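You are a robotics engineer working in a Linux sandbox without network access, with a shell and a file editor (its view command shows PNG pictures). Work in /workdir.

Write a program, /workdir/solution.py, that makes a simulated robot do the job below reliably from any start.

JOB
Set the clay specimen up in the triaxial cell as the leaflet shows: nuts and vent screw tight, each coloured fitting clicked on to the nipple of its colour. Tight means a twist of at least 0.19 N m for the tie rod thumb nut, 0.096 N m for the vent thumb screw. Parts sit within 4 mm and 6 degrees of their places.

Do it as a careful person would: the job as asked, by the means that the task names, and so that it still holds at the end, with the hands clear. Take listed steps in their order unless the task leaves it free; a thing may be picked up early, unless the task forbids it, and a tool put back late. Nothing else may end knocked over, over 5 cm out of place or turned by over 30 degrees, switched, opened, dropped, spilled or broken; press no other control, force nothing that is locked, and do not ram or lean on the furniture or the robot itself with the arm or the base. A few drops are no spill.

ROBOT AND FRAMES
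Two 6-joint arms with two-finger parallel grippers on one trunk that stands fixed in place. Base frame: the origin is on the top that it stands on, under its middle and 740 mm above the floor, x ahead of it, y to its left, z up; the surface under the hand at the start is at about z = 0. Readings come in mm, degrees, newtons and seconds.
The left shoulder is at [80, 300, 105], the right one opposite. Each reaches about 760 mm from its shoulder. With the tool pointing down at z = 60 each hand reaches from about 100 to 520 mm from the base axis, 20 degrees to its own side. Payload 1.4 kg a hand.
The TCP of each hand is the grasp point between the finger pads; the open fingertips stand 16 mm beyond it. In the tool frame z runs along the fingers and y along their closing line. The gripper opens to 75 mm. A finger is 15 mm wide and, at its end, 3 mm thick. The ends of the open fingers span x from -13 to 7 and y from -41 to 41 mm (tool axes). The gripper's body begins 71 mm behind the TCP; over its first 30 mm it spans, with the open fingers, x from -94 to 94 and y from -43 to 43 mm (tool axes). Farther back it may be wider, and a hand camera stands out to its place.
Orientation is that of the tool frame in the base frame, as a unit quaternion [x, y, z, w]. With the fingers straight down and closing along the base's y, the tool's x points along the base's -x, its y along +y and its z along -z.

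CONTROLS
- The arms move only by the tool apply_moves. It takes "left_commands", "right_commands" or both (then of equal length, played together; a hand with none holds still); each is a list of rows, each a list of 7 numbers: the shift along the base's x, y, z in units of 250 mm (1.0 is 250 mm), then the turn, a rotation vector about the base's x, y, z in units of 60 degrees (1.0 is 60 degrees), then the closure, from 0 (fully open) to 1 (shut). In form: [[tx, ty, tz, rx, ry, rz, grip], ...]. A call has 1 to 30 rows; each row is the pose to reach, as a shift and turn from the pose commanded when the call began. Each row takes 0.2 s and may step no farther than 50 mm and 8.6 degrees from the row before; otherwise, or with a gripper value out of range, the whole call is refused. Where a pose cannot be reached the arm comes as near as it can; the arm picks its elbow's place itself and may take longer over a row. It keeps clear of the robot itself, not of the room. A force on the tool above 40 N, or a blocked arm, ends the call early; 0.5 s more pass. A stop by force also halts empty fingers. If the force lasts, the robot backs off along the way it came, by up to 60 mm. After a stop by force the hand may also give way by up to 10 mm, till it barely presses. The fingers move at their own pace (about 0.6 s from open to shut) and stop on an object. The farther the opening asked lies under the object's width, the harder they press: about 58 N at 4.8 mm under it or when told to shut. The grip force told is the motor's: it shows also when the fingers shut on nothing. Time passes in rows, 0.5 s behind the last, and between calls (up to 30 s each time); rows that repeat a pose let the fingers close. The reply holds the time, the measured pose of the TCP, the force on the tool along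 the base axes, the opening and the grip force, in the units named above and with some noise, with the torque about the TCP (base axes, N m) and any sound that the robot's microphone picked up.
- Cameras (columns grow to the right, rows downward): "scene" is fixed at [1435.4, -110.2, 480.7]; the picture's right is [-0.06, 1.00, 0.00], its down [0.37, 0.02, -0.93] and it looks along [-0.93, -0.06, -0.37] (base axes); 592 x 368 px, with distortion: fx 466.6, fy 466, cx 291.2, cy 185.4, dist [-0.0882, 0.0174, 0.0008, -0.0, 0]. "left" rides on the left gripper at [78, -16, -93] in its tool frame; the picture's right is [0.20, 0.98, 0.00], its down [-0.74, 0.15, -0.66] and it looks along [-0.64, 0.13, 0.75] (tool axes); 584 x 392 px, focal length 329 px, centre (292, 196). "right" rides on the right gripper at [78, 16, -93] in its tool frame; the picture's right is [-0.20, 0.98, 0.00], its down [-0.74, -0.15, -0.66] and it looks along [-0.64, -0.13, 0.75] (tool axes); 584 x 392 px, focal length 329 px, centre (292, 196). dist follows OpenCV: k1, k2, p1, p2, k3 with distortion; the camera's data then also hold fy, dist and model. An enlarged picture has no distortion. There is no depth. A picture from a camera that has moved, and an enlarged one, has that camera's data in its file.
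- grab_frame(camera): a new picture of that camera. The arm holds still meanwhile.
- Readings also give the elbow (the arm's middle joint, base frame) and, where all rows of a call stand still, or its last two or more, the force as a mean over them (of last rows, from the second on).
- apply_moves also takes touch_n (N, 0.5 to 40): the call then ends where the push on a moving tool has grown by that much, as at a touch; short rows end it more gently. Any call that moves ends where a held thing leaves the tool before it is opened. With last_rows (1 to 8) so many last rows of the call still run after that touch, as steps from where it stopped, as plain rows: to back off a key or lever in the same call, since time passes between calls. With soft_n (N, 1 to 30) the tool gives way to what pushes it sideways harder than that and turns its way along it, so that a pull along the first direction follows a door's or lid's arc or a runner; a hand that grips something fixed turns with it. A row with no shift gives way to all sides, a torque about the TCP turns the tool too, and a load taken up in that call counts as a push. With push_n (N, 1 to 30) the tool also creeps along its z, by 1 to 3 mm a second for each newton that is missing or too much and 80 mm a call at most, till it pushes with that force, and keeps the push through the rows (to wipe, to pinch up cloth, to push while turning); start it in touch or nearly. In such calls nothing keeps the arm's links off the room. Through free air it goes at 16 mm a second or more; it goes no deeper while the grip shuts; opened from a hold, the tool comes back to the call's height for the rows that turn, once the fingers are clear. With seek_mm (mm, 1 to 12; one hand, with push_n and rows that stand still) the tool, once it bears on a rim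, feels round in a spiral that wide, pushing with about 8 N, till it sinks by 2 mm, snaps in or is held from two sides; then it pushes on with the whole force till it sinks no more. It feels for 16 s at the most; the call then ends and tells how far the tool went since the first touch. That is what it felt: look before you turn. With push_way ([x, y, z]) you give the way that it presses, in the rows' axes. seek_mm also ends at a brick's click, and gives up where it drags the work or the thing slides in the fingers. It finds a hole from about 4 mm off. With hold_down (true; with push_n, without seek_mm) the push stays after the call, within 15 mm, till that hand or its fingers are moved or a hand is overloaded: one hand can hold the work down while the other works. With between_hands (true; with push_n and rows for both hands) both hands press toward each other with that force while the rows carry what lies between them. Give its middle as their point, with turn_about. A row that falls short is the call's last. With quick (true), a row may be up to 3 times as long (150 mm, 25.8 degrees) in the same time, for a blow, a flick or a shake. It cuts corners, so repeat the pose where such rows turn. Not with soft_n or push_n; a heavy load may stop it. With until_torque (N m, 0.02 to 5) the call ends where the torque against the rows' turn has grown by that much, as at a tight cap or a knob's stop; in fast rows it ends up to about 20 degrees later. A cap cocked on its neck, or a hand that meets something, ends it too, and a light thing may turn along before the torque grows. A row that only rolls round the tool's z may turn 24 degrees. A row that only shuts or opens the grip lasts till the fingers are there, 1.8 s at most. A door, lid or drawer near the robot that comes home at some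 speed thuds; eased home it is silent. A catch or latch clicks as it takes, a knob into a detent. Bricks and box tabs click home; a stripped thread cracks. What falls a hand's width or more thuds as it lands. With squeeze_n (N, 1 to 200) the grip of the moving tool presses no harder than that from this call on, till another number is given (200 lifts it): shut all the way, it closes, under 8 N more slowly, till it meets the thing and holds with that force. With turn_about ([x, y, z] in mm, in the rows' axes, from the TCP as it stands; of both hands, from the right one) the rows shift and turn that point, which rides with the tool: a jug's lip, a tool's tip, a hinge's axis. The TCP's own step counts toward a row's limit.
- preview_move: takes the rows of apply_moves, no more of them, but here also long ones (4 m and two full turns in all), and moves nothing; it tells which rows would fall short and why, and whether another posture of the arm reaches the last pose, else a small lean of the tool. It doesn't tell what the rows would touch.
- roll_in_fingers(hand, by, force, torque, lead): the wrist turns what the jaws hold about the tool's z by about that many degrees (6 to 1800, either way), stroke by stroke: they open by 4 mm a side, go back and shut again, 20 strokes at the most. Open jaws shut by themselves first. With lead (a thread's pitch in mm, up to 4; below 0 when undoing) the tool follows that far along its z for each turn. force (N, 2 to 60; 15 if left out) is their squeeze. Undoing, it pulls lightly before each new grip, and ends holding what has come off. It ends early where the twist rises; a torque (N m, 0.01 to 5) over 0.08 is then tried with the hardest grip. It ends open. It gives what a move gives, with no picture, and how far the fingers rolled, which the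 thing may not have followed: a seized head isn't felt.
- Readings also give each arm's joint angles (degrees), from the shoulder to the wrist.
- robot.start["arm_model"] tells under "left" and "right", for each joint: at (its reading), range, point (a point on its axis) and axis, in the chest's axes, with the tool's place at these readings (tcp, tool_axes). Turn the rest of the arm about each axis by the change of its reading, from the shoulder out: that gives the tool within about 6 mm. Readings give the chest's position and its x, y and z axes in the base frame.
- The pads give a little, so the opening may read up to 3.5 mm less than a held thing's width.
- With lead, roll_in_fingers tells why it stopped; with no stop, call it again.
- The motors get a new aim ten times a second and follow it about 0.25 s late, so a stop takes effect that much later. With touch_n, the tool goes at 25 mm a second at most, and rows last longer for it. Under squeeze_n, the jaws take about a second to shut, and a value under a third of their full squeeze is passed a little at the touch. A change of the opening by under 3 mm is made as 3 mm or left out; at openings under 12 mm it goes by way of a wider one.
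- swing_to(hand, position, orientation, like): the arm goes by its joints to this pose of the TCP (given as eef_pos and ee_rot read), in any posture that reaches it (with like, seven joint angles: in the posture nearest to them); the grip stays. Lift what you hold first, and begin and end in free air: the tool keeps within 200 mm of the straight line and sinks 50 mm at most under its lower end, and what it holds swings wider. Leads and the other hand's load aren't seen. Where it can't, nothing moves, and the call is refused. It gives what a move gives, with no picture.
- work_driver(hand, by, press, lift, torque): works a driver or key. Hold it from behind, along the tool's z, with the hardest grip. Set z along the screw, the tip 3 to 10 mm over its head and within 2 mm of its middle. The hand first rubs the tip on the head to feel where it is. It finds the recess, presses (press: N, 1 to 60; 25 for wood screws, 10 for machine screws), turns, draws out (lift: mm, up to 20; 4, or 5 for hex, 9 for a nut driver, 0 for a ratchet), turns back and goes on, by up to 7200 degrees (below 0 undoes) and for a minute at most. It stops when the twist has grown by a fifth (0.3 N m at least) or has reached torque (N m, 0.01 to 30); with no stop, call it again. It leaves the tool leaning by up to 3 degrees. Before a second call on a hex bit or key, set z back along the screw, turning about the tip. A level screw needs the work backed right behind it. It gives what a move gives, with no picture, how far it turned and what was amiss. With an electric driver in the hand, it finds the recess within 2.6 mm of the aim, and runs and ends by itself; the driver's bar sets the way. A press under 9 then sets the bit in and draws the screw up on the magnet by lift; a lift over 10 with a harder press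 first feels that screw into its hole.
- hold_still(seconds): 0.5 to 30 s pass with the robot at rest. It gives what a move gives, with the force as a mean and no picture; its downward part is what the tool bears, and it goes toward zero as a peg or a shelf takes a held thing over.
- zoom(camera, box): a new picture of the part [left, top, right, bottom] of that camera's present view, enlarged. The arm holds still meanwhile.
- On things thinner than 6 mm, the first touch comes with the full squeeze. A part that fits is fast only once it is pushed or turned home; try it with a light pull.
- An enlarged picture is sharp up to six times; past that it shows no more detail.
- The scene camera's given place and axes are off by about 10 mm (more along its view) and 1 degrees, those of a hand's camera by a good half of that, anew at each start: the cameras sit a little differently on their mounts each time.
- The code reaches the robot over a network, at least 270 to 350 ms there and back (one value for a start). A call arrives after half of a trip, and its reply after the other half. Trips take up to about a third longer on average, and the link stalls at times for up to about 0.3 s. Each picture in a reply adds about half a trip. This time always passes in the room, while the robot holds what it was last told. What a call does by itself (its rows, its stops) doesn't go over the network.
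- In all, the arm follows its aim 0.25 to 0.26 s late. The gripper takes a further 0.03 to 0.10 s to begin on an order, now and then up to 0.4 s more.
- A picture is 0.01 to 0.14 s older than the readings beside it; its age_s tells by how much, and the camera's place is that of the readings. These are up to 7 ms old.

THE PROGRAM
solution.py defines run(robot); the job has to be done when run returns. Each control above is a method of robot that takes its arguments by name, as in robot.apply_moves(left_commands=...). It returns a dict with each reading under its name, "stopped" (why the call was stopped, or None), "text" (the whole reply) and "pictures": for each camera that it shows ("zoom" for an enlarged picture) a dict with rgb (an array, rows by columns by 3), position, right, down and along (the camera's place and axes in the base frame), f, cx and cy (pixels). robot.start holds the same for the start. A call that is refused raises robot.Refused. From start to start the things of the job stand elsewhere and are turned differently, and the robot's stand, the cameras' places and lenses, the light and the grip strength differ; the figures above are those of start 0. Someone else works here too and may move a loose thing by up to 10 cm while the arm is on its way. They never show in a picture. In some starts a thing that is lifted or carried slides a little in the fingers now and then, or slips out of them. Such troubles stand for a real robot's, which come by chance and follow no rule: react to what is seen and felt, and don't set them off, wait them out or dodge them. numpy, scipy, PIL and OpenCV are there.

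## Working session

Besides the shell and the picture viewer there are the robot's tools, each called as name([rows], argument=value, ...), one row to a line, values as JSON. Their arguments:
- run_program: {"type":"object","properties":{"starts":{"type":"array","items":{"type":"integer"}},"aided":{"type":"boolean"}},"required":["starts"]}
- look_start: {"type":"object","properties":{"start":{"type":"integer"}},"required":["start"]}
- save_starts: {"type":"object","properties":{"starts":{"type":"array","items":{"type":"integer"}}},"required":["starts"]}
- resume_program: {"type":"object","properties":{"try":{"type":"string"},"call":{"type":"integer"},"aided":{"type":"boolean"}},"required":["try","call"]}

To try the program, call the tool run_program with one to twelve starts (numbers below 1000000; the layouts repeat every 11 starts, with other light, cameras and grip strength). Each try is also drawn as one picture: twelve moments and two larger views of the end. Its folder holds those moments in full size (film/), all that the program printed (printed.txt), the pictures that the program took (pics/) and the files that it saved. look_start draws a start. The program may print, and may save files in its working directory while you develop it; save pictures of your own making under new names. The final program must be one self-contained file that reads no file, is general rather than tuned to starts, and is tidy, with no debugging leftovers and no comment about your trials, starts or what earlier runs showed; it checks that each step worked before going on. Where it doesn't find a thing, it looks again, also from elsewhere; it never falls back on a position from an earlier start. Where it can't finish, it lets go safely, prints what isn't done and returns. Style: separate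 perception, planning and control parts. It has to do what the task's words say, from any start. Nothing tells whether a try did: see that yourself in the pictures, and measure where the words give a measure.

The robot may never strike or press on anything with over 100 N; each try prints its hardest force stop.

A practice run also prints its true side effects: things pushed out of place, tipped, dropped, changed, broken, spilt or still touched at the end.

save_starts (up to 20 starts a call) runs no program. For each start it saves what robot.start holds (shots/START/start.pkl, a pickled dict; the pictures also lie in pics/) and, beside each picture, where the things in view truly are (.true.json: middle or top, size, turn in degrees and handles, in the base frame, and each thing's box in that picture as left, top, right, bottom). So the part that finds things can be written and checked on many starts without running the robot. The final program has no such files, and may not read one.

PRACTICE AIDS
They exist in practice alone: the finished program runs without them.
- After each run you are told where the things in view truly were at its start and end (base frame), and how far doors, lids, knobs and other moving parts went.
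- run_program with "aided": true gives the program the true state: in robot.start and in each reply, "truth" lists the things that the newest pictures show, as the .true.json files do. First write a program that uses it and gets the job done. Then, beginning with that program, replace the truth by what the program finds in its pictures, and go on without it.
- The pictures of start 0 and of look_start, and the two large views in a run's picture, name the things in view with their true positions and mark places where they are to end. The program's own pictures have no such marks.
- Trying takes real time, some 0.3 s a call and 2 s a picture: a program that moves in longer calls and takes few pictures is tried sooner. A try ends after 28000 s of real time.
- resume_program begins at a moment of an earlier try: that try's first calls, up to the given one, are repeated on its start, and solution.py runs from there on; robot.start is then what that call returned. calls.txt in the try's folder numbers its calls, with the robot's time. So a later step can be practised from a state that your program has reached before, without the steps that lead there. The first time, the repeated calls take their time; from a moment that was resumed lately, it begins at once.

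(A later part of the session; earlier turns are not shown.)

View /workdir/v/a.png

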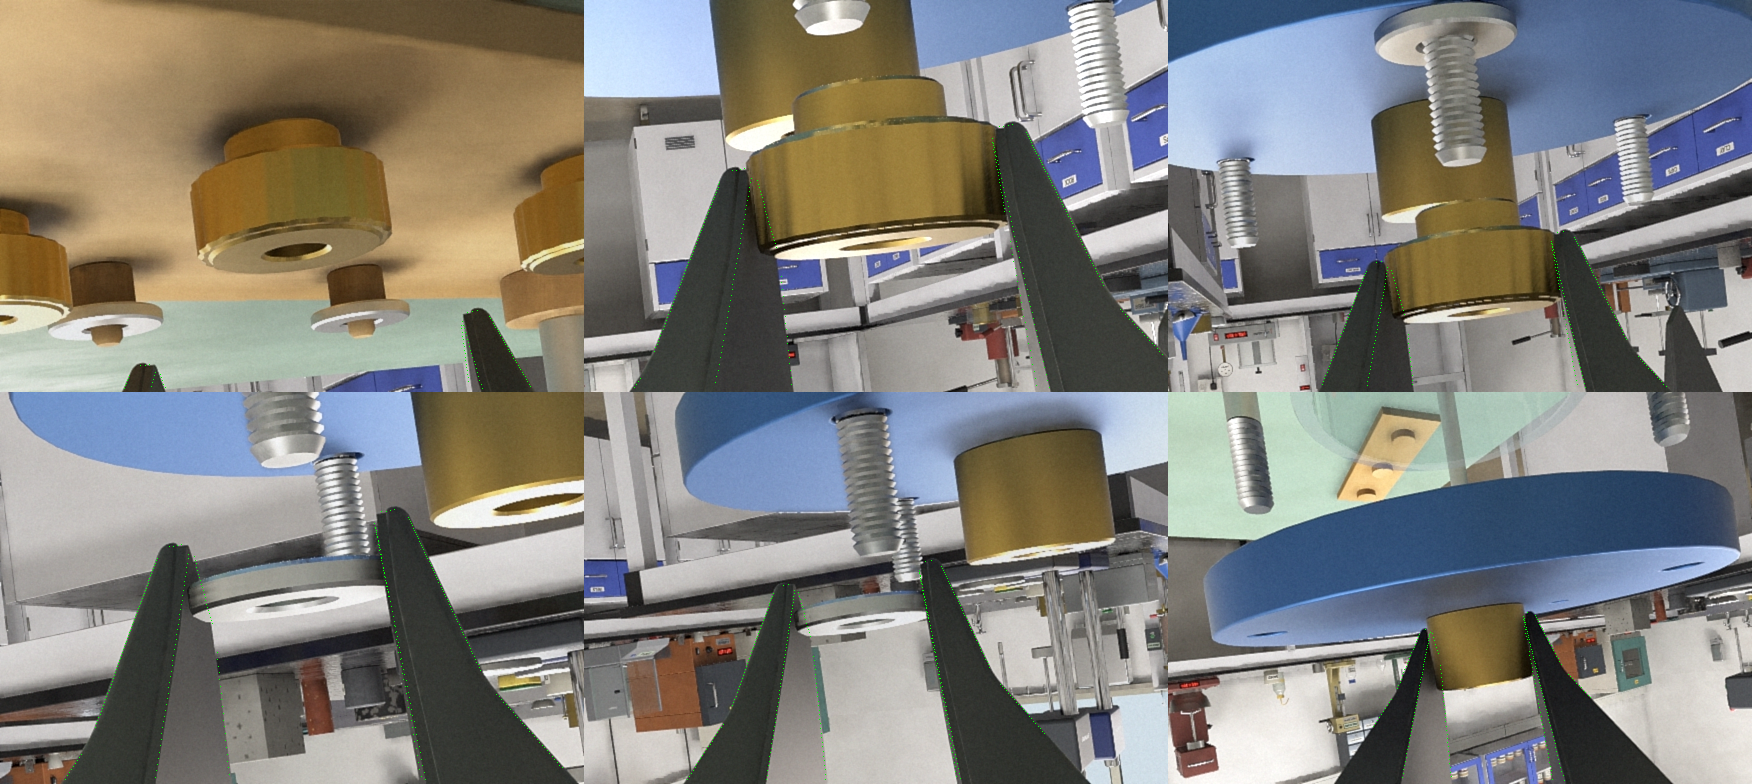

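```bash
cd /workdir; ls; wc -l src/*.py dev/*.py; cat src/a_geometry.py src/b_parts.py src/c_consts.py
```

```text
dev
pics
runs
shots
solution.py
src
start0
v
   277 src/a_geometry.py
    84 src/b_parts.py
     5 src/c_consts.py
   244 src/d_fit.py
    84 src/e_kin.py
   134 src/f_hand.py
   100 src/g_plan.py
   177 src/h_arm.py
     9 dev/blk.py
     5 dev/build.py
    30 dev/cal1.py
    47 dev/cal2.py
    42 dev/cal3.py
    32 dev/cal4.py
    12 dev/cal5.py
    56 dev/dims.py
    56 dev/dims2.py
     4 dev/dry.py
   279 dev/exp.py
    28 dev/feas.py
    10 dev/fing0.py
    53 dev/fing1.py
    16 dev/fing2.py
    30 dev/gen_poses.py
    10 dev/gv.py
    18 dev/kin0.py
     9 dev/lag2.py
    13 dev/lag3.py
    12 dev/lag4.py
    14 dev/lagplot.py
    83 dev/lib.py
    14 dev/mont.py
    12 dev/p1.py
    24 dev/p2.py
    22 dev/q1.py
    18 dev/q2.py
     5 dev/q3.py
     5 dev/q4.py
    15 dev/q5.py
    12 dev/q6.py
    19 dev/q7.py
    10 dev/q8.py
     9 dev/q9.py
     8 dev/reach.py
    13 dev/show.py
  1105 dev/sol.py
    33 dev/t_model.py
    27 dev/t_model2.py
    42 dev/tools.py
    21 dev/top.py
    16 dev/world10.py
  3403 total
"""Sets a clay specimen up in a triaxial cell with a two-armed robot."""
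from functools import cached_property

import cv2
import numpy as np
from scipy.spatial import ConvexHull
from scipy.spatial.transform import Rotation

# =====================================================================================
# Geometry (millimetres; angles in radians unless a name or comment says degrees)
# =====================================================================================
DEG = np.pi / 180
UP = np.array([0.0, 0.0, 1.0])


def rot_x(a):
    c, s = np.cos(a), np.sin(a)
    return np.array([[1, 0, 0], [0, c, -s], [0, s, c]])


def rot_y(a):
    c, s = np.cos(a), np.sin(a)
    return np.array([[c, 0, s], [0, 1, 0], [-s, 0, c]])


def rot_z(a):
    c, s = np.cos(a), np.sin(a)
    return np.array([[c, -s, 0], [s, c, 0], [0, 0, 1]])


def rot_of(vector):
    return cv2.Rodrigues(np.asarray(vector, float))[0]


def turn_of(rot):
    return Rotation.from_matrix(rot).as_rotvec()


def norm(v):
    return float(np.linalg.norm(v))


def unit(v):
    return np.asarray(v, float) / max(norm(v), 1e-12)


def wrap(angle, period=2 * np.pi):
    return (angle + period / 2) % period - period / 2


def heading(angle):
    return np.array([np.cos(angle), np.sin(angle), 0.0])


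def bearing(v):
    return float(np.arctan2(v[1], v[0]))


def turn_between(a, b):
    """The shortest turn that takes direction a to direction b."""
    axis = np.cross(a, b)
    return unit(axis) * np.arctan2(norm(axis), np.dot(a, b))


class Pose:
    """A rigid transform. a @ b chains two of them; a(points) maps points."""

    def __init__(self, rot=None, pos=(0, 0, 0)):
        self.rot = np.eye(3) if rot is None else np.array(rot, float)
        self.pos = np.array(pos, float)

    def __matmul__(self, other):
        return Pose(self.rot @ other.rot, self.rot @ other.pos + self.pos)

    def __call__(self, points):
        return np.asarray(points, float) @ self.rot.T + self.pos

    def inverse(self):
        return Pose(self.rot.T, -self.rot.T @ self.pos)

    def shifted(self, shift):
        return Pose(self.rot, self.pos + shift)

    def turned(self, turn, about):
        rot = rot_of(turn)
        return Pose(rot @ self.rot, rot @ (self.pos - about) + about)

    def nudged(self, step):
        """This pose after a small shift and turn (six numbers) along its own axes."""
        return self @ Pose(rot_of(step[3:]), step[:3])

    def step_to(self, other):
        """The six numbers by which this pose has to be nudged to become the other."""
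        between = self.inverse() @ other
        return np.r_[between.pos, turn_of(between.rot)]

    def towards(self, other, share):
        return self.nudged(share * self.step_to(other))

    @property
    def axis(self):
        return self.rot[:, 2]

    @property
    def yaw(self):
        return bearing(self.rot[:, 0])

    @property
    def lean(self):
        return float(np.arccos(np.clip(self.rot[2, 2], -1, 1)))


def upright(pos, yaw=0.0):
    return Pose(rot_z(yaw), pos)


class Frame:
    """A pose that may ride on another frame and that a fit may change."""

    def __init__(self, local, parent=None):
        self.local, self.parent = local, parent

    @property
    def pose(self):
        return self.local if self.parent is None else self.parent.pose @ self.local

    def chain(self):
        return [self] + (self.parent.chain() if self.parent else [])

    def attach(self, parent):
        """Makes the frame ride on another one from where it is now."""
        self.local = self.pose if parent is None else parent.pose.inverse() @ self.pose
        self.parent = parent


class Shape:
    """Upright cylinders and convex blocks, with the edges that they show in a picture."""

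    def __init__(self, opaque=True):
        self.opaque = opaque
        self.drums = []   # cylinders: x, y, radius, foot, top, bore
        self.blocks = []  # convex solids: rows of plane equations
        self.rims = []    # level circles: x, y, radius, height
        self.walls = []   # outlines of cylinders: x, y, radius, foot, top
        self.lines = []   # straight edges: both ends
        self.corners = []  # the blocks' corner points

    def drum(self, radius, foot, top, at=(0, 0), rims=(True, True), bore=0.0, outline=True):
        self.drums.append((*at, radius, foot, top, bore))
        if outline:
            self.walls.append((*at, radius, foot, top))
        for height, shown in zip((foot, top), rims):
            if shown:
                self.rim(radius, height, at)
        return self

    def rim(self, radius, height, at=(0, 0)):
        self.rims.append((*at, radius, height))
        return self

    def block(self, corners):
        planes = ConvexHull(corners).equations
        self.blocks.append(np.unique(planes.round(5), axis=0))
        self.corners.append(np.array(corners, float))
        return self

    def box(self, low, high, edges=True):
        corners = np.array([[x, y, z] for z in (low[2], high[2]) for x, y in (
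            (low[0], low[1]), (high[0], low[1]), (high[0], high[1]), (low[0], high[1]))], float)
        if edges:
            self.lines += [(corners[4 + i], corners[4 + (i + 1) % 4]) for i in range(4)]
        return self.block(corners)

    def edge_points(self, eye, focal, spacing):
        """Points about `spacing` pixels apart on the edges, with tangents and edge numbers."""
        points, tangents = [], []

        def count(length, middle, least, most):
            return int(np.clip(length * focal / max(norm(middle - eye), 20) / spacing, least, most))

        for x, y, radius, z in self.rims:
            n = count(2 * np.pi * radius, np.array([x, y, z]), 8, 120)
            angle = np.arange(n) * 2 * np.pi / n
            cos, sin = np.cos(angle), np.sin(angle)
            points.append(np.c_[x + radius * cos, y + radius * sin, np.full(n, z)])
            tangents.append(np.c_[-sin, cos, np.zeros(n)])
        lines = list(self.lines)
        for x, y, radius, foot, top in self.walls:
            way = eye - (x, y, eye[2])
            half = np.arccos(min(1.0, radius / max(norm(way), 1e-6)))
            for side in (-1, 1):
                at = radius * heading(bearing(way) + side * half) + (x, y, 0)
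                lines.append((at + foot * UP, at + top * UP))
        for a, b in lines:
            n = count(norm(b - a), (a + b) / 2, 1, 80)
            points.append(a + np.outer((np.arange(n) + 0.5) / n, b - a))
            tangents.append(np.tile(unit(b - a), (n, 1)))
        numbers = np.concatenate([np.full(len(p), i) for i, p in enumerate(points)])
        return np.vstack(points), np.vstack(tangents), numbers

    def hides(self, eye, points, grow):
        """Which points the solids, grown by `grow`, hide from the eye."""
        ray = points - eye
        ray[np.abs(ray) < 1e-9] = 1e-9
        hidden = np.zeros(len(points), bool)
        if not self.opaque:
            return hidden
        square = ray[:, 0] ** 2 + ray[:, 1] ** 2
        for x, y, radius, foot, top, _ in self.drums:
            off = eye[:2] - (x, y)
            middle = -(ray[:, :2] @ off) / square
            room = middle ** 2 - (off @ off - (radius + grow) ** 2) / square
            half = np.sqrt(np.maximum(room, 0))
            a, b = (foot - grow - eye[2]) / ray[:, 2], (top + grow - eye[2]) / ray[:, 2]
            enter = np.maximum(np.maximum(middle - half, np.minimum(a, b)), 0)
            hidden |= enter < np.minimum(np.minimum(middle + half, np.maximum(a, b)), 1)
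        for planes in self.blocks:
            slope = ray @ planes[:, :3].T
            slope[np.abs(slope) < 1e-9] = 1e-9
            cross = (grow - planes[:, :3] @ eye - planes[:, 3]) / slope
            enter = np.maximum(np.where(slope < 0, cross, 0).max(axis=1), 0)
            hidden |= enter < np.minimum(np.where(slope > 0, cross, 1).min(axis=1), 1)
        return hidden

    def distance(self, points):
        """How far the points lie outside the solids (negative inside)."""
        nearest = np.full(len(points), 1e4)
        for x, y, radius, foot, top, bore in self.drums:
            out = np.hypot(points[:, 0] - x, points[:, 1] - y)
            out = np.maximum(out - radius, bore - out) if bore else out - radius
            off = np.maximum(foot - points[:, 2], points[:, 2] - top)
            gap = np.where((out > 0) & (off > 0), np.hypot(out, off), np.maximum(out, off))
            nearest = np.minimum(nearest, gap)
        for planes in self.blocks:
            nearest = np.minimum(nearest, (points @ planes[:, :3].T + planes[:, 3]).max(axis=1))
        return nearest

    @cached_property
    def skin(self):
        """Points a few millimetres apart along the blocks' ridges and round the cylinders."""
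        points = []
        for corners in self.corners:
            faces = ConvexHull(corners).simplices
            for a, b in {tuple(sorted(face[[i, i - 1]])) for face in faces for i in range(3)}:
                points.append(np.linspace(corners[a], corners[b], 2 + int(norm(corners[a] - corners[b]) / 9)))
        for x, y, radius, foot, top, _ in self.drums:
            ring = [radius * heading(a) for a in np.linspace(0, 2 * np.pi, 7 + int(radius / 2))[1:]]
            rows = 2 + int((top - foot) / max(5, radius / 2))
            points += [np.add(ring, (x, y, z)) for z in np.linspace(foot, top, rows)]
        points = np.vstack(points)
        return points[np.unique((points / 2).round(), axis=0, return_index=True)[1]]

    @cached_property
    def bounds(self):
        return self.skin.min(axis=0) - 1, self.skin.max(axis=0) + 1

    @cached_property
    def middle(self):
        return (self.bounds[0] + self.bounds[1]) / 2

    @cached_property
    def extent(self):
        return float(np.linalg.norm(self.skin - self.middle, axis=1).max())

    def gap(self, points, limit):
        """The least distance of the points from the solids, if it is under the limit."""
        low, high = self.bounds
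        near = points[((points > low - limit) & (points < high + limit)).all(axis=1)]
        return min(limit, self.distance(near).min()) if len(near) else limit


class Body(Frame):
    """A shape in a place."""

    def __init__(self, name, shape, local, parent=None):
        super().__init__(local, parent)
        self.name, self.shape = name, shape


# =====================================================================================
# The parts. Each has its origin at the middle of its foot and z along its axis.
# =====================================================================================
PLATE_TOP, SPIGOT_TOP, PEDESTAL_TOP, ROD_TOP = 22.0, 29.0, 38.0, 198.0
RODS = [58.0 * heading(a * DEG)[:2] for a in (90, 210, 330)]
NIPPLES = {'yellow': (52.0, -102.0), 'blue': (0.0, -102.0), 'red': (-52.0, -102.0)}
NIPPLE_FOOT, NIPPLE_TOP = 26.5, 39.5
VENT_HOLE = (0.0, -33.0)
HEAD_THICK, BOSS_TOP = 13.0, 35.0
CHAMBER_HEIGHT, CHAMBER_WALL = 142.0, 42.0
FITTING_HEIGHT = {'yellow': 50.0, 'blue': 34.0, 'red': 34.0}


def base_shape():
    """The cell's base, with its origin under the pedestal and the nipples towards -y."""
    shape = Shape().box((-79.7, -135.0, 0), (79.7, 79.7, PLATE_TOP))
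    for at in RODS:
        shape.drum(3.85, PLATE_TOP, ROD_TOP - 0.3, at, rims=(True, False))
    shape.drum(38.2, PLATE_TOP, SPIGOT_TOP - 2, rims=(True, False))
    shape.drum(18.8, SPIGOT_TOP, PEDESTAL_TOP - 0.3)
    for at in NIPPLES.values():
        shape.rim(15.1, PLATE_TOP, at).drum(8.9, PLATE_TOP, NIPPLE_FOOT - 0.2, at)
        shape.drum(3.8, NIPPLE_FOOT, NIPPLE_TOP - 1.2, at, rims=(False, True))
    return shape


def head_shape():
    shape = Shape().drum(69.8, 0.2, HEAD_THICK - 0.2).drum(14.9, HEAD_THICK, BOSS_TOP - 0.3)
    shape.rim(6.1, BOSS_TOP).rim(3.1, HEAD_THICK, VENT_HOLE)
    for at in RODS:
        shape.rim(4.45, HEAD_THICK, at)
    return shape


def fitting_shape(colour):
    return Shape().drum(10.4, 0.2, 14.5).drum(10.3, 14.5, FITTING_HEIGHT[colour] - 1.2, rims=(False, True))


def chamber_shape():
    shape = Shape(opaque=False).drum(45.0, 0, CHAMBER_HEIGHT, bore=39.0)
    return shape.rim(39.0, 0).rim(39.0, CHAMBER_HEIGHT)


def tray_shape():
    """The board that carries the washers, nuts, ram and vent screw, with its origin amid the nuts."""
    shape = Shape().box((-88.0, -100.0, 0), (150.0, 30.0, 8.0))
    return shape.drum(16.0, 8, 38, (120, 0)).drum(14.0, 8, 19.7, (120, -70))


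def leaflet_shape():
    """The leaning board and the room over its foot, with its face towards -y."""
    corners = [(x, y, z) for x in (-210, 210) for y, z in ((-92, 0), (55, 265), (68, 265), (96, 0))]
    shape = Shape().block(corners)
    shape.lines = [(np.array(corners[a], float), np.array(corners[b], float))
                   for a, b in ((0, 1), (4, 5), (0, 4), (1, 5))]
    return shape


def rest_shape():
    shape = Shape().box((-100, -30, 0), (100, 30, 8))
    for x in (-70, 0, 70):
        shape.drum(13.0, 8, 16, (x, 0), rims=(True, False))
    return shape


SHAPES = {
    'base': base_shape(),
    'head': head_shape(),
    'chamber': chamber_shape(),
    'disc': Shape().drum(18.9, 0.1, 7.9),
    'specimen': Shape().drum(18.9, 0.2, 75.8),
    'pad': Shape().drum(18.9, 0.2, 13.5).drum(10.7, 13.5, 15.8, rims=(False, True)),
    'washer': Shape().drum(10.8, 0.1, 2.9).rim(4.7, 3.0),
    'nut': Shape().drum(13.15, 6.1, 15.5).rim(4.4, 16.0),
    'ram': Shape().drum(6.0, 0, 76.0, rims=(False, False)).drum(11.0, 76.0, 89.8),
    'vent screw': Shape().drum(6.0, 8.0, 34.0, rims=(False, False)).drum(10.85, 34.0, 44.8),
    'rest': rest_shape(),
    'leaflet': leaflet_shape(),
    'trunk': Shape().drum(50, 0, 70).drum(24, 70, 900),
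    'tray': tray_shape(),
    **{colour: fitting_shape(colour) for colour in NIPPLES},
}

PIXEL_OFFSET = 0.5
EDGE_ERROR = 0.12
PIXEL_NOISE = 0.4
PIXEL_BIAS = 0.2
```

```bash
cd /workdir; cat src/d_fit.py src/e_kin.py src/f_hand.py
```

```text
# =====================================================================================
# Perception: fitting the models' edges to pictures
# =====================================================================================
class View:
    """A picture without distortion and the frame (right, down, along) of its camera."""

    def __init__(self, picture, frame):
        self.rgb = np.asarray(picture['rgb'])
        self.focal = float(picture['f'])
        self.centre = np.array([picture['cx'], picture['cy']], float) - PIXEL_OFFSET
        self.size = np.array(self.rgb.shape[1::-1])
        self.frame = frame
        self.smooth = cv2.GaussianBlur(self.rgb.astype(np.float32), (0, 0), 0.7)
        self.screens = []
        self.maps = {}

    def project(self, points):
        seen = self.frame.pose.inverse()(points)
        return seen[..., :2] / np.maximum(seen[..., 2:], 1e-3) * self.focal + self.centre

    def scale(self, point):
        """Pixels to the millimetre at a point."""
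        return self.focal / max(self.frame.pose.inverse()(point)[2], 20)

    def on_level(self, pixel, height):
        """The point at a given height that a pixel shows."""
        pose = self.frame.pose
        ray = pose.rot @ np.r_[(np.asarray(pixel) - self.centre) / self.focal, 1]
        return pose.pos + ray * (height - pose.pos[2]) / ray[2]

    def sample(self, pixels):
        pixels = pixels.astype(np.float32)
        return cv2.remap(self.smooth, pixels[..., 0], pixels[..., 1], cv2.INTER_LINEAR,
                         borderMode=cv2.BORDER_REPLICATE)

    @cached_property
    def slants(self):
        """For eight directions, how clearly an edge runs that way at each pixel."""
        image = cv2.GaussianBlur(self.smooth, (0, 0), 0.7)
        across, down = (cv2.Sobel(image, cv2.CV_32F, *order) / 8 for order in ((1, 0), (0, 1)))
        xx, yy, xy = (across ** 2).sum(axis=2), (down ** 2).sum(axis=2), (across * down).sum(axis=2)
        steep = np.sqrt(xx + yy) + 1e-3
        clear = np.clip((steep - 1) / (steep + 4), 0, 1)
        return [clear * ((xx * np.sin(a) ** 2 + yy * np.cos(a) ** 2 - xy * np.sin(2 * a)) / steep ** 2) ** 4
                for a in np.arange(8, dtype=np.float32) * np.pi / 8]

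    def edge_map(self, blur):
        """The slants, blurred, as far as they stand out from their surroundings."""
        blur = 1.5 ** max(0, round(np.log(max(blur, 1e-3)) / np.log(1.5)))
        if blur not in self.maps:
            near = [cv2.GaussianBlur(layer, (0, 0), blur) for layer in self.slants]
            width = 2 * int(4 * blur + 3) + 1
            self.maps[blur] = np.stack([layer - cv2.blur(layer, (width, width)) for layer in near]) * max(1, blur / 2)
        return self.maps[blur]

    def lookup(self, layers, which, pixels):
        column, row = np.moveaxis(np.rint(np.clip(pixels, -9, 9999)).astype(int), -1, 0)
        inside = (column >= 0) & (row >= 0) & (column < self.size[0]) & (row < self.size[1])
        return layers[which, row * inside, column * inside] * inside


def camera_pose(picture):
    axes = np.array([picture['right'], picture['down'], picture['along']], float).T
    return Pose(Rotation.from_matrix(axes).as_matrix(), picture['position'])


class Edges:
    """The points on a body's edges that a view should show, and the edges found near them."""

    def __init__(self, view, body, screens, spacing=4.0):
        self.view, self.body = view, body
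        eye, pose = view.frame.pose.pos, body.pose
        local, tangents, numbers = body.shape.edge_points(pose.inverse()(eye), view.focal, spacing)
        points = pose(local)
        pixels = view.project(points)
        along = (view.project(pose(local + 0.1 * tangents)) - pixels)
        length = np.linalg.norm(along, axis=1)
        keep = ((pixels > 3) & (pixels < view.size - 4)).all(axis=1)
        keep &= ((points - eye) @ view.frame.pose.axis > 20) & (length > 1e-6)
        for screen in {body, *screens, *view.screens}:
            if keep.any():
                back = screen.pose.inverse()
                grow = 2.0 if screen in view.screens and screen is not body else -0.25
                keep[keep] = ~screen.shape.hides(back(eye), back(points[keep]), grow)
        self.local, self.tangents = local[keep], tangents[keep]
        self.pixels, self.numbers = pixels[keep], numbers[keep]
        self.scale = view.scale(points[keep].mean(axis=0)) if keep.any() else 1.0
        self.along = along[keep] / length[keep, None]
        self.normals = self.along[:, ::-1] * (1, -1)
        self.reach = self.offsets = self.strength = None

    def __len__(self):
        return len(self.local)

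    def search(self, reach):
        """Finds the three best steps in colour across each edge point."""
        self.reach = reach
        steps = np.arange(-reach - 1.5, reach + 1.6, 0.5)
        across = self.pixels[:, None] + steps[None, :, None] * self.normals[:, None]
        profile = sum(self.view.sample(across + k * self.along[:, None]) for k in (-1.3, 0, 1.3)) / 3
        slope = np.linalg.norm(profile[:, 2:] - profile[:, :-2], axis=2)
        left, middle, right = slope[:, :-2], slope[:, 1:-1], slope[:, 2:]
        peaks = np.where((middle >= left) & (middle > right), middle, 0)
        place = steps[2:-2] + 0.25 * (left - right) / np.minimum(left - 2 * middle + right, -1e-6)
        best = np.argsort(-peaks, axis=1)[:, :3]
        self.strength = np.take_along_axis(peaks, best, 1)
        self.offsets = np.where(self.strength > 0, np.take_along_axis(place, best, 1), 99)

    def misfit(self, width):
        """Each point's distance from its likeliest edge, and the trust in that edge."""
        moved = ((self.view.project(self.body.pose(self.local)) - self.pixels) * self.normals).sum(axis=1)
        gaps = self.offsets - moved[:, None]
        clear = np.clip((self.strength - 2.0) / 6.0, 0, 1)
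        rank = np.sqrt(self.strength / np.maximum(self.strength.max(axis=1, keepdims=True), 1e-6))
        trust = clear * rank / (1 + (gaps / width) ** 2) ** 2
        pick = trust.argmax(axis=1)[:, None]
        return np.take_along_axis(gaps, pick, 1)[:, 0], np.take_along_axis(trust, pick, 1)[:, 0]

    def sense(self, frame):
        """1 if the body rides on the frame, -1 if the camera does, 0 if both or neither do."""
        return (frame in self.body.chain()) - (frame in self.view.frame.chain())

    def slopes(self, frame):
        """How the points move across their edges, in pixels, as a frame is nudged."""
        if not self.sense(frame):
            return 0.0
        return self.sense(frame) * pixel_slopes(self.view, self.body.pose(self.local), self.normals, frame.pose)

    def moved(self, frame, steps, local):
        """The pixels at which points of the body show after each of the frame's nudges."""
        points = (frame.pose.inverse() @ self.body.pose)(local)
        turns = Rotation.from_rotvec(steps[:, 3:]).as_matrix()
        if self.sense(frame) > 0:
            points = points @ turns.transpose(0, 2, 1) + steps[:, None, :3]
        else:
            points = (points - steps[:, None, :3]) @ turns
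        return self.view.project(frame.pose(points))

    def rate(self, frame, steps, blur):
        """For each nudge of the frame, how well the points then lie on edges, summed."""
        pixels = self.moved(frame, steps, self.local)
        along = self.moved(frame, steps, self.local + 0.1 * self.tangents) - pixels
        slant = np.rint(np.arctan2(along[..., 1], along[..., 0]) * 8 / np.pi).astype(int) % 8
        return self.view.lookup(self.view.edge_map(blur), slant, pixels).sum(axis=1)


def pixel_slopes(view, points, normals, pose):
    camera = view.frame.pose
    seen = camera.inverse()(points)
    inward = -(normals * seen[:, :2]).sum(axis=1) / seen[:, 2]
    pull = (np.c_[normals, inward] * (view.focal / seen[:, 2:])) @ camera.rot.T
    return np.c_[pull @ pose.rot, np.cross(points - pose.pos, pull) @ pose.rot]


def spread(shift, turn):
    """A covariance from standard deviations in millimetres and degrees (0 holds an axis)."""
    sigma = np.r_[np.broadcast_to(shift, 3), np.broadcast_to(turn, 3) * DEG]
    return np.diag(np.maximum(sigma, 1e-6) ** 2)


class Fit:
    """Moves the free frames until the bodies' edges lie on the edges in the views.

    `sights` pairs each view with the bodies to look for in it. `free` gives for each frame
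    that may move the covariance of its present pose. `screens` are things that may hide edges.
    """

    def __init__(self, sights, free, screens=()):
        self.sights, self.frames, self.screens = sights, list(free), list(screens)
        self.priors = [frame.local for frame in self.frames]
        self.stiffness = np.zeros((6 * len(free),) * 2)
        for i, covariance in enumerate(free.values()):
            self.stiffness[6 * i:6 * i + 6, 6 * i:6 * i + 6] = np.linalg.inv(covariance)
        self.information = self.stiffness
        self.edges = []

    def gather(self, spacing=4.0):
        found = [Edges(view, body, [*bodies, *self.screens], spacing)
                 for view, bodies in self.sights for body in bodies]
        self.edges = [edges for edges in found if len(edges)]

    def slopes(self, edges):
        rows = np.zeros((len(edges), 6 * len(self.frames)))
        for i, frame in enumerate(self.frames):
            rows[:, 6 * i:6 * i + 6] = edges.slopes(frame)
        return rows

    def drift(self):
        return np.concatenate([prior.step_to(frame.local) for prior, frame in zip(self.priors, self.frames)])

    def apply(self, step):
        for i, frame in enumerate(self.frames):
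            frame.local = frame.local.nudged(step[6 * i:6 * i + 6])

    def improve(self, share):
        information, pull = self.stiffness.copy(), -self.stiffness @ self.drift()
        for edges in self.edges:
            gaps, trust = edges.misfit(share * edges.reach)
            rows = self.slopes(edges)
            # Points on one edge share the model's error, so a long edge counts for less per point.
            crowd = np.bincount(edges.numbers, trust)[edges.numbers]
            shared = EDGE_ERROR * edges.scale
            weight = trust / (PIXEL_NOISE ** 2 + (shared ** 2 + PIXEL_BIAS ** 2) * crowd / 4)
            information += rows.T @ (rows * weight[:, None])
            pull += rows.T @ (weight * gaps)
        self.information = information
        self.apply(np.linalg.solve(information, pull))

    def refine(self, reaches=(6, 4, 2.5, 2)):
        """Draws the edges in from the given distances in pixels, or more in a much enlarged view."""
        for reach in reaches:
            self.gather()
            for edges in self.edges:
                edges.search(reach * max(1, edges.scale / 4))
            for share in (0.9, 0.65, 0.5):
                self.improve(share)
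        return self

    def scan(self, frame, covariance, tries=500):
        """Moves a frame to the best of many poses drawn about its present one."""
        chance, root = np.random.default_rng(0), np.linalg.cholesky(covariance)
        self.gather(spacing=9)
        movers = [edges for edges in self.edges if edges.sense(frame)]
        wander = [np.sqrt(((edges.slopes(frame) @ root) ** 2).sum(axis=1).mean()) for edges in movers]
        best, size = np.zeros((1, 6)), 1.0
        while movers and size * max(wander) > 1.0:
            draws = np.vstack([best, np.resize(best, (tries, 6)) + size * chance.normal(size=(tries, 6))])
            rates = sum(edges.rate(frame, draws @ root.T, size * far / 5) for edges, far in zip(movers, wander))
            best, size = draws[np.argsort(-rates)[:int(4 + 16 * size)]], size / 2
        frame.local = frame.local.nudged(root @ best[0])
        return self

    def covariance(self, frame):
        i = 6 * self.frames.index(frame)
        return np.linalg.inv(self.information)[i:i + 6, i:i + 6]

    def support(self, body=None, view=None):
        """The share of the expected edge points that were found, and their number."""
        hits = [edges.misfit(0.75 * edges.reach)[1] > 0.25 for edges in self.edges
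                if body in (None, edges.body) and view in (None, edges.view)]
        hits = np.concatenate(hits) if hits else np.zeros(0)
        return float(hits.sum() / max(len(hits), 1)), int(hits.sum())


# =====================================================================================
# The arms' kinematics (joint angles in degrees, without the unused third reading)
# =====================================================================================
SIDE_SIGN = {'left': -1, 'right': 1}
JOINT_LOW = np.array([-148.0, -88, 2, -88, 2, -118])
JOINT_HIGH = np.array([173.0, 118, 175, 88, 178, 118])
POINTING_DOWN = np.diag([-1.0, 1, -1])
UPPER_ARM, FOREARM, WRIST_DROP = 264.0, np.array([245.0, 0, 60]), 74.0
WRIST_TO_TCP = np.array([-44.0, 0, -166.25])


def arm_root(side):
    return np.array([60.0, -300.0 * SIDE_SIGN[side], 105.0])


def arm_chain(side, joints):
    """The tool's pose, and a point on and the direction of each joint's axis."""
    sign, q = SIDE_SIGN[side], np.asarray(joints) * DEG
    r1 = rot_z(sign * q[0])
    r2 = r1 @ rot_y(q[1])
    r3 = r2 @ rot_y(q[2] - np.pi / 2)
    r4 = r3 @ rot_y(q[3] - np.pi / 2)
    r5 = r4 @ rot_x(-sign * (q[4] - np.pi / 2))
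    r6 = r5 @ rot_z(-sign * q[5])
    shoulder = arm_root(side) + 20 * r1[:, 0]
    elbow = shoulder + UPPER_ARM * r2[:, 2]
    bend = elbow + r3 @ FOREARM
    wrist = bend - WRIST_DROP * r4[:, 2]
    points = np.array([arm_root(side), shoulder, elbow, bend, wrist, wrist])
    axes = np.array([sign * UP, r1[:, 1], r1[:, 1], r1[:, 1], -sign * r4[:, 0], -sign * r5[:, 2]])
    return Pose(r6 @ POINTING_DOWN, wrist + r6 @ WRIST_TO_TCP), points, axes


def tool_pose(side, joints):
    return arm_chain(side, joints)[0]


def levers(side, joints, point=(0, 0, 0)):
    """For each joint, its torque per newton at a point of the tool's frame and per newton metre."""
    tool, points, axes = arm_chain(side, joints)
    return np.c_[np.cross(axes, tool(point) - points) / 1000, axes]


def solve_joints(side, pose):
    """The joint angles, elbow up, for a pose of the tool; None where it is too far."""
    sign, r6 = SIDE_SIGN[side], pose.rot @ POINTING_DOWN
    wrist = pose.pos - r6 @ WRIST_TO_TCP - arm_root(side)
    swing = bearing(wrist)
    rest = rot_z(-swing) @ r6
    pitch = np.arctan2(rest[0, 2], rest[2, 2])
    out = np.hypot(wrist[0], wrist[1]) - 20 + WRIST_DROP * np.sin(pitch)
    up = wrist[2] + WRIST_DROP * np.cos(pitch)
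    fore = norm(FOREARM)
    cosine = (out ** 2 + up ** 2 - UPPER_ARM ** 2 - fore ** 2) / (2 * UPPER_ARM * fore)
    if abs(cosine) > 1:
        return None
    fold = np.arccos(cosine)
    q2 = np.arctan2(out, up) - np.arctan2(fore * np.sin(fold), UPPER_ARM + fore * cosine)
    q3 = fold + np.arctan2(FOREARM[2], FOREARM[0])
    return np.array([sign * swing, q2, q3, wrap(pitch + np.pi - q2 - q3),
                     np.pi / 2 + sign * np.arcsin(np.clip(rest[1, 2], -1, 1)),
                     -sign * np.arctan2(rest[1, 0], rest[1, 1])]) / DEG


def joint_room(joints):
    return float(min((joints - JOINT_LOW).min(), (JOINT_HIGH - joints).min()))


def aim(azimuth, tilt):
    """The tool turned `tilt` degrees from straight down towards `azimuth`, closing line level.

    The camera is on the side away from the azimuth; a negative tilt brings it on top.
    """
    return rot_z(azimuth * DEG) @ rot_y(-tilt * DEG) @ POINTING_DOWN


def camera_mount(side):
    """The hand camera's nominal pose in the tool's frame."""
    s = SIDE_SIGN[side]
    along = unit([-0.6428, -0.1315 * s, 0.7547])
    right = unit([-0.2004 * s, 0.9797, 0])
    return Pose(np.c_[right, np.cross(along, right), along], (78.0, 16.0 * s, -93.0))


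def finger_shape(sign):
    """One finger in the tool's axes, with its pad at y = 0."""
    named = dict(tip=(6.2, -0.36, 15.4), heel=(-6.1, -0.24, 14.7), tip_back=(6.2, 2.82, 15.4),
                 heel_back=(-6.1, 2.82, 14.7), front=(6.7, 2.73, -46.8), rear=(-47.2, 1.6, -31.8),
                 rear_back=(-47.7, 12.8, -31.8), bend=(6.1, 7.7, -11.6), rib=(6.1, 20.4, -41.8))
    at = {name: np.multiply(point, (1, sign, 1)) for name, point in named.items()}
    root = np.multiply([(7, 3, -62), (7, 26, -62), (7, 26, -50), (-60, 26, -50), (-60, 3, -62), (-60, 26, -62)],
                       (1, sign, 1))
    shape = Shape().block([point for name, point in at.items() if name != 'rib'])
    shape.block([at['bend'], at['front'], at['rear'], at['rear_back'], *root])
    for a, b in (('tip', 'front'), ('heel', 'rear'), ('tip', 'heel'), ('tip_back', 'bend'),
                 ('bend', 'rib'), ('tip', 'tip_back')):
        trim = unit(at[b] - at[a]) * (1.5 if norm(at[b] - at[a]) > 8 else 0.7)
        shape.lines.append((at[a] + trim, at[b] - trim))
    tail = [(x, y * sign, z) for x, z in ((-48, -32), (-60, -62), (-93, -53), (-93, -62)) for y in (8, 25)]
    return shape.block(tail)


def palm_shape(side):
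    """The gripper's rails and motor and the camera on its stalk, in the tool's axes."""
    shape = Shape().box((-88, -44, -86), (0, 44, -58), edges=False)
    shape.box((-98, -17, -114), (-70, 17, -86), edges=False).drum(30, -195, -86, (-44, 0))
    cube = camera_mount(side)([(x, y, z) for x in (-13, 13) for y in (-11, 11) for z in (-26, -2)])
    stalk = [np.add(end, (0, y, z)) for end in (cube.mean(axis=0), (-44, 0, -120)) for y in (-4, 4) for z in (-4, 4)]
    return shape.block(cube).block(stalk)


class ArmModel:
    """Where the tool truly is for given joint readings, learnt from the hand camera's pictures.

    The unknowns come in sixes: the tool's seat on the wrist, the arm's seat on the table,
    the joints' zeros, their give under load and their play. The last three are a shift of
    the tool that the joints make up between them.
    """
    MEAN = np.r_[np.zeros(18), 0, 0.045, 0.08, 0.33, 0.8, 0.3, 0.13, 0.01, 0.01, 0.02, 0.03, 0.02, 0, 0, 0]
    SIGMA = np.r_[0.8, 0.8, 0.8, 0.5, 0.5, 0.5, 4, 4, 2, 0.8, 0.8, 0.5, 1.5, 1.0, 1.5, 4.0, 2.5, 3.0,
                  1e-3, 0.02, 0.05, 0.1, 0.5, 0.3, 0.05, 0.02, 0.02, 0.03, 0.03, 0.03, 16, 12, 6]
    UNITS = np.array([1, 1, 1, DEG, DEG, DEG])
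    SCATTER = spread(0.5, 0.09)
    STRAIGHTEST = 40.0

    def __init__(self, side):
        self.side = side
        self.adopt(self.MEAN)
        self.covariance = np.diag(self.SIGMA ** 2)
        self.samples = []

    def torques(self, joints, load=0.0):
        tool, points, axes = arm_chain(self.side, joints)
        masses = np.array([0, 1.2, 0.9, 0.45, 0.4, 0.6, load])
        middles = np.vstack([points[0], (points[1:4] + points[2:5]) / 2,
                             tool([(-44, 0, -160), (-44, 0, -85), (0, 0, 0)])])
        moments = np.array([masses[j:] @ (middles[j:] - points[j]) for j in range(6)])
        return 9.81e-3 * (moments[:, 0] * axes[:, 1] - moments[:, 1] * axes[:, 0])

    def shares(self, joints):
        """The joints' turns that shift the tool by a millimetre along each axis."""
        lever = levers(self.side, joints)
        return lever @ np.linalg.inv(lever.T @ lever + 0.012 ** 2 * np.eye(6))[:, :3] / 1000 / DEG

    def adopt(self, values):
        foot = Pose(None, arm_root(self.side) * (1, 1, 0))
        self.values, self.zeros, self.give, self.shift = values, values[12:18], values[18:24], values[30:]
        self.tool_seat = Pose().nudged(values[:6] * self.UNITS)
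        self.trim = Pose()
        self.arm_seat = foot.nudged(values[6:12] * self.UNITS) @ foot.inverse()
        stretched = np.array([0, 60, self.STRAIGHTEST, 30, 90, 0])
        self.elbow_limit = self.STRAIGHTEST + max(self.shares(stretched)[2] @ self.shift, -8)

    def factors(self, joints, slack=np.zeros(6), load=0.0, push=0.0):
        """How the true joint angles change with the unknowns."""
        return np.hstack([np.eye(6), np.diag(self.torques(joints, load) - push), -np.diag(slack), self.shares(joints)])

    def true_joints(self, joints, factors):
        return joints + factors @ self.values[12:]

    def predict(self, joints, factors):
        """The tool's true pose and how it changes, along its own axes, with the unknowns."""
        tool, points, axes = arm_chain(self.side, self.true_joints(joints, factors))
        tool = tool @ self.tool_seat

        def turning(about, directions):
            return DEG * np.c_[np.cross(directions, tool.pos - about) @ tool.rot, directions @ tool.rot].T

        slopes = np.hstack([np.diag(self.UNITS), np.r_[tool.rot.T, np.zeros((3, 3))],
                            turning(arm_root(self.side) * (1, 1, 0), np.eye(3)), turning(points, axes) @ factors])
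        return self.arm_seat @ tool, slopes

    def doubt(self, joints, factors):
        slopes = self.predict(joints, factors)[1]
        return slopes @ self.covariance @ slopes.T + self.SCATTER

    def learn(self, joints, factors, seen, information):
        """Adds a pose of the tool that a picture gave and estimates the unknowns again."""
        weight = np.linalg.solve(np.eye(6) + information @ self.SCATTER, information)
        self.samples.append((joints, factors, seen, weight))
        for _ in range(3):
            total, pull = np.diag(self.SIGMA ** -2.0), (self.MEAN - self.values) / self.SIGMA ** 2
            for joints, factors, seen, weight in self.samples:
                pose, slopes = self.predict(joints, factors)
                miss = pose.step_to(seen)
                if len(self.samples) > 4:
                    weight = weight / (1 + miss @ weight @ miss / 25)
                total += slopes.T @ weight @ slopes
                pull += slopes.T @ weight @ miss
            self.covariance = np.linalg.inv(total)
            self.adopt(self.values + self.covariance @ pull)

    def chain(self, true):
        """The tool's pose and the joints' places and axes for true joint angles."""
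        tool, points, axes = arm_chain(self.side, true)
        return self.arm_seat @ tool @ self.tool_seat @ self.trim, self.arm_seat(points), axes

    def solve(self, pose):
        """The true joint angles that give the tool this pose, or None."""
        return solve_joints(self.side, self.arm_seat.inverse() @ pose @ (self.tool_seat @ self.trim).inverse())

    def reading(self, true, load=0.0, push=0.0):
        """What the joints read, play aside, at these true angles."""
        joints = true - self.zeros
        for _ in range(20):
            miss = true - self.true_joints(joints, self.factors(joints, load=load, push=push))
            joints = joints + miss
            if np.abs(miss).max() < 0.01 or joints[2] < self.STRAIGHTEST - 6:
                break
        return joints

    def room(self, true):
        """How many degrees a posture is from the joints' stops and from a straight elbow."""
        if true is None:
            return -90.0
        return min(joint_room(true), joint_room(true - self.zeros), true[2] - self.elbow_limit)
```

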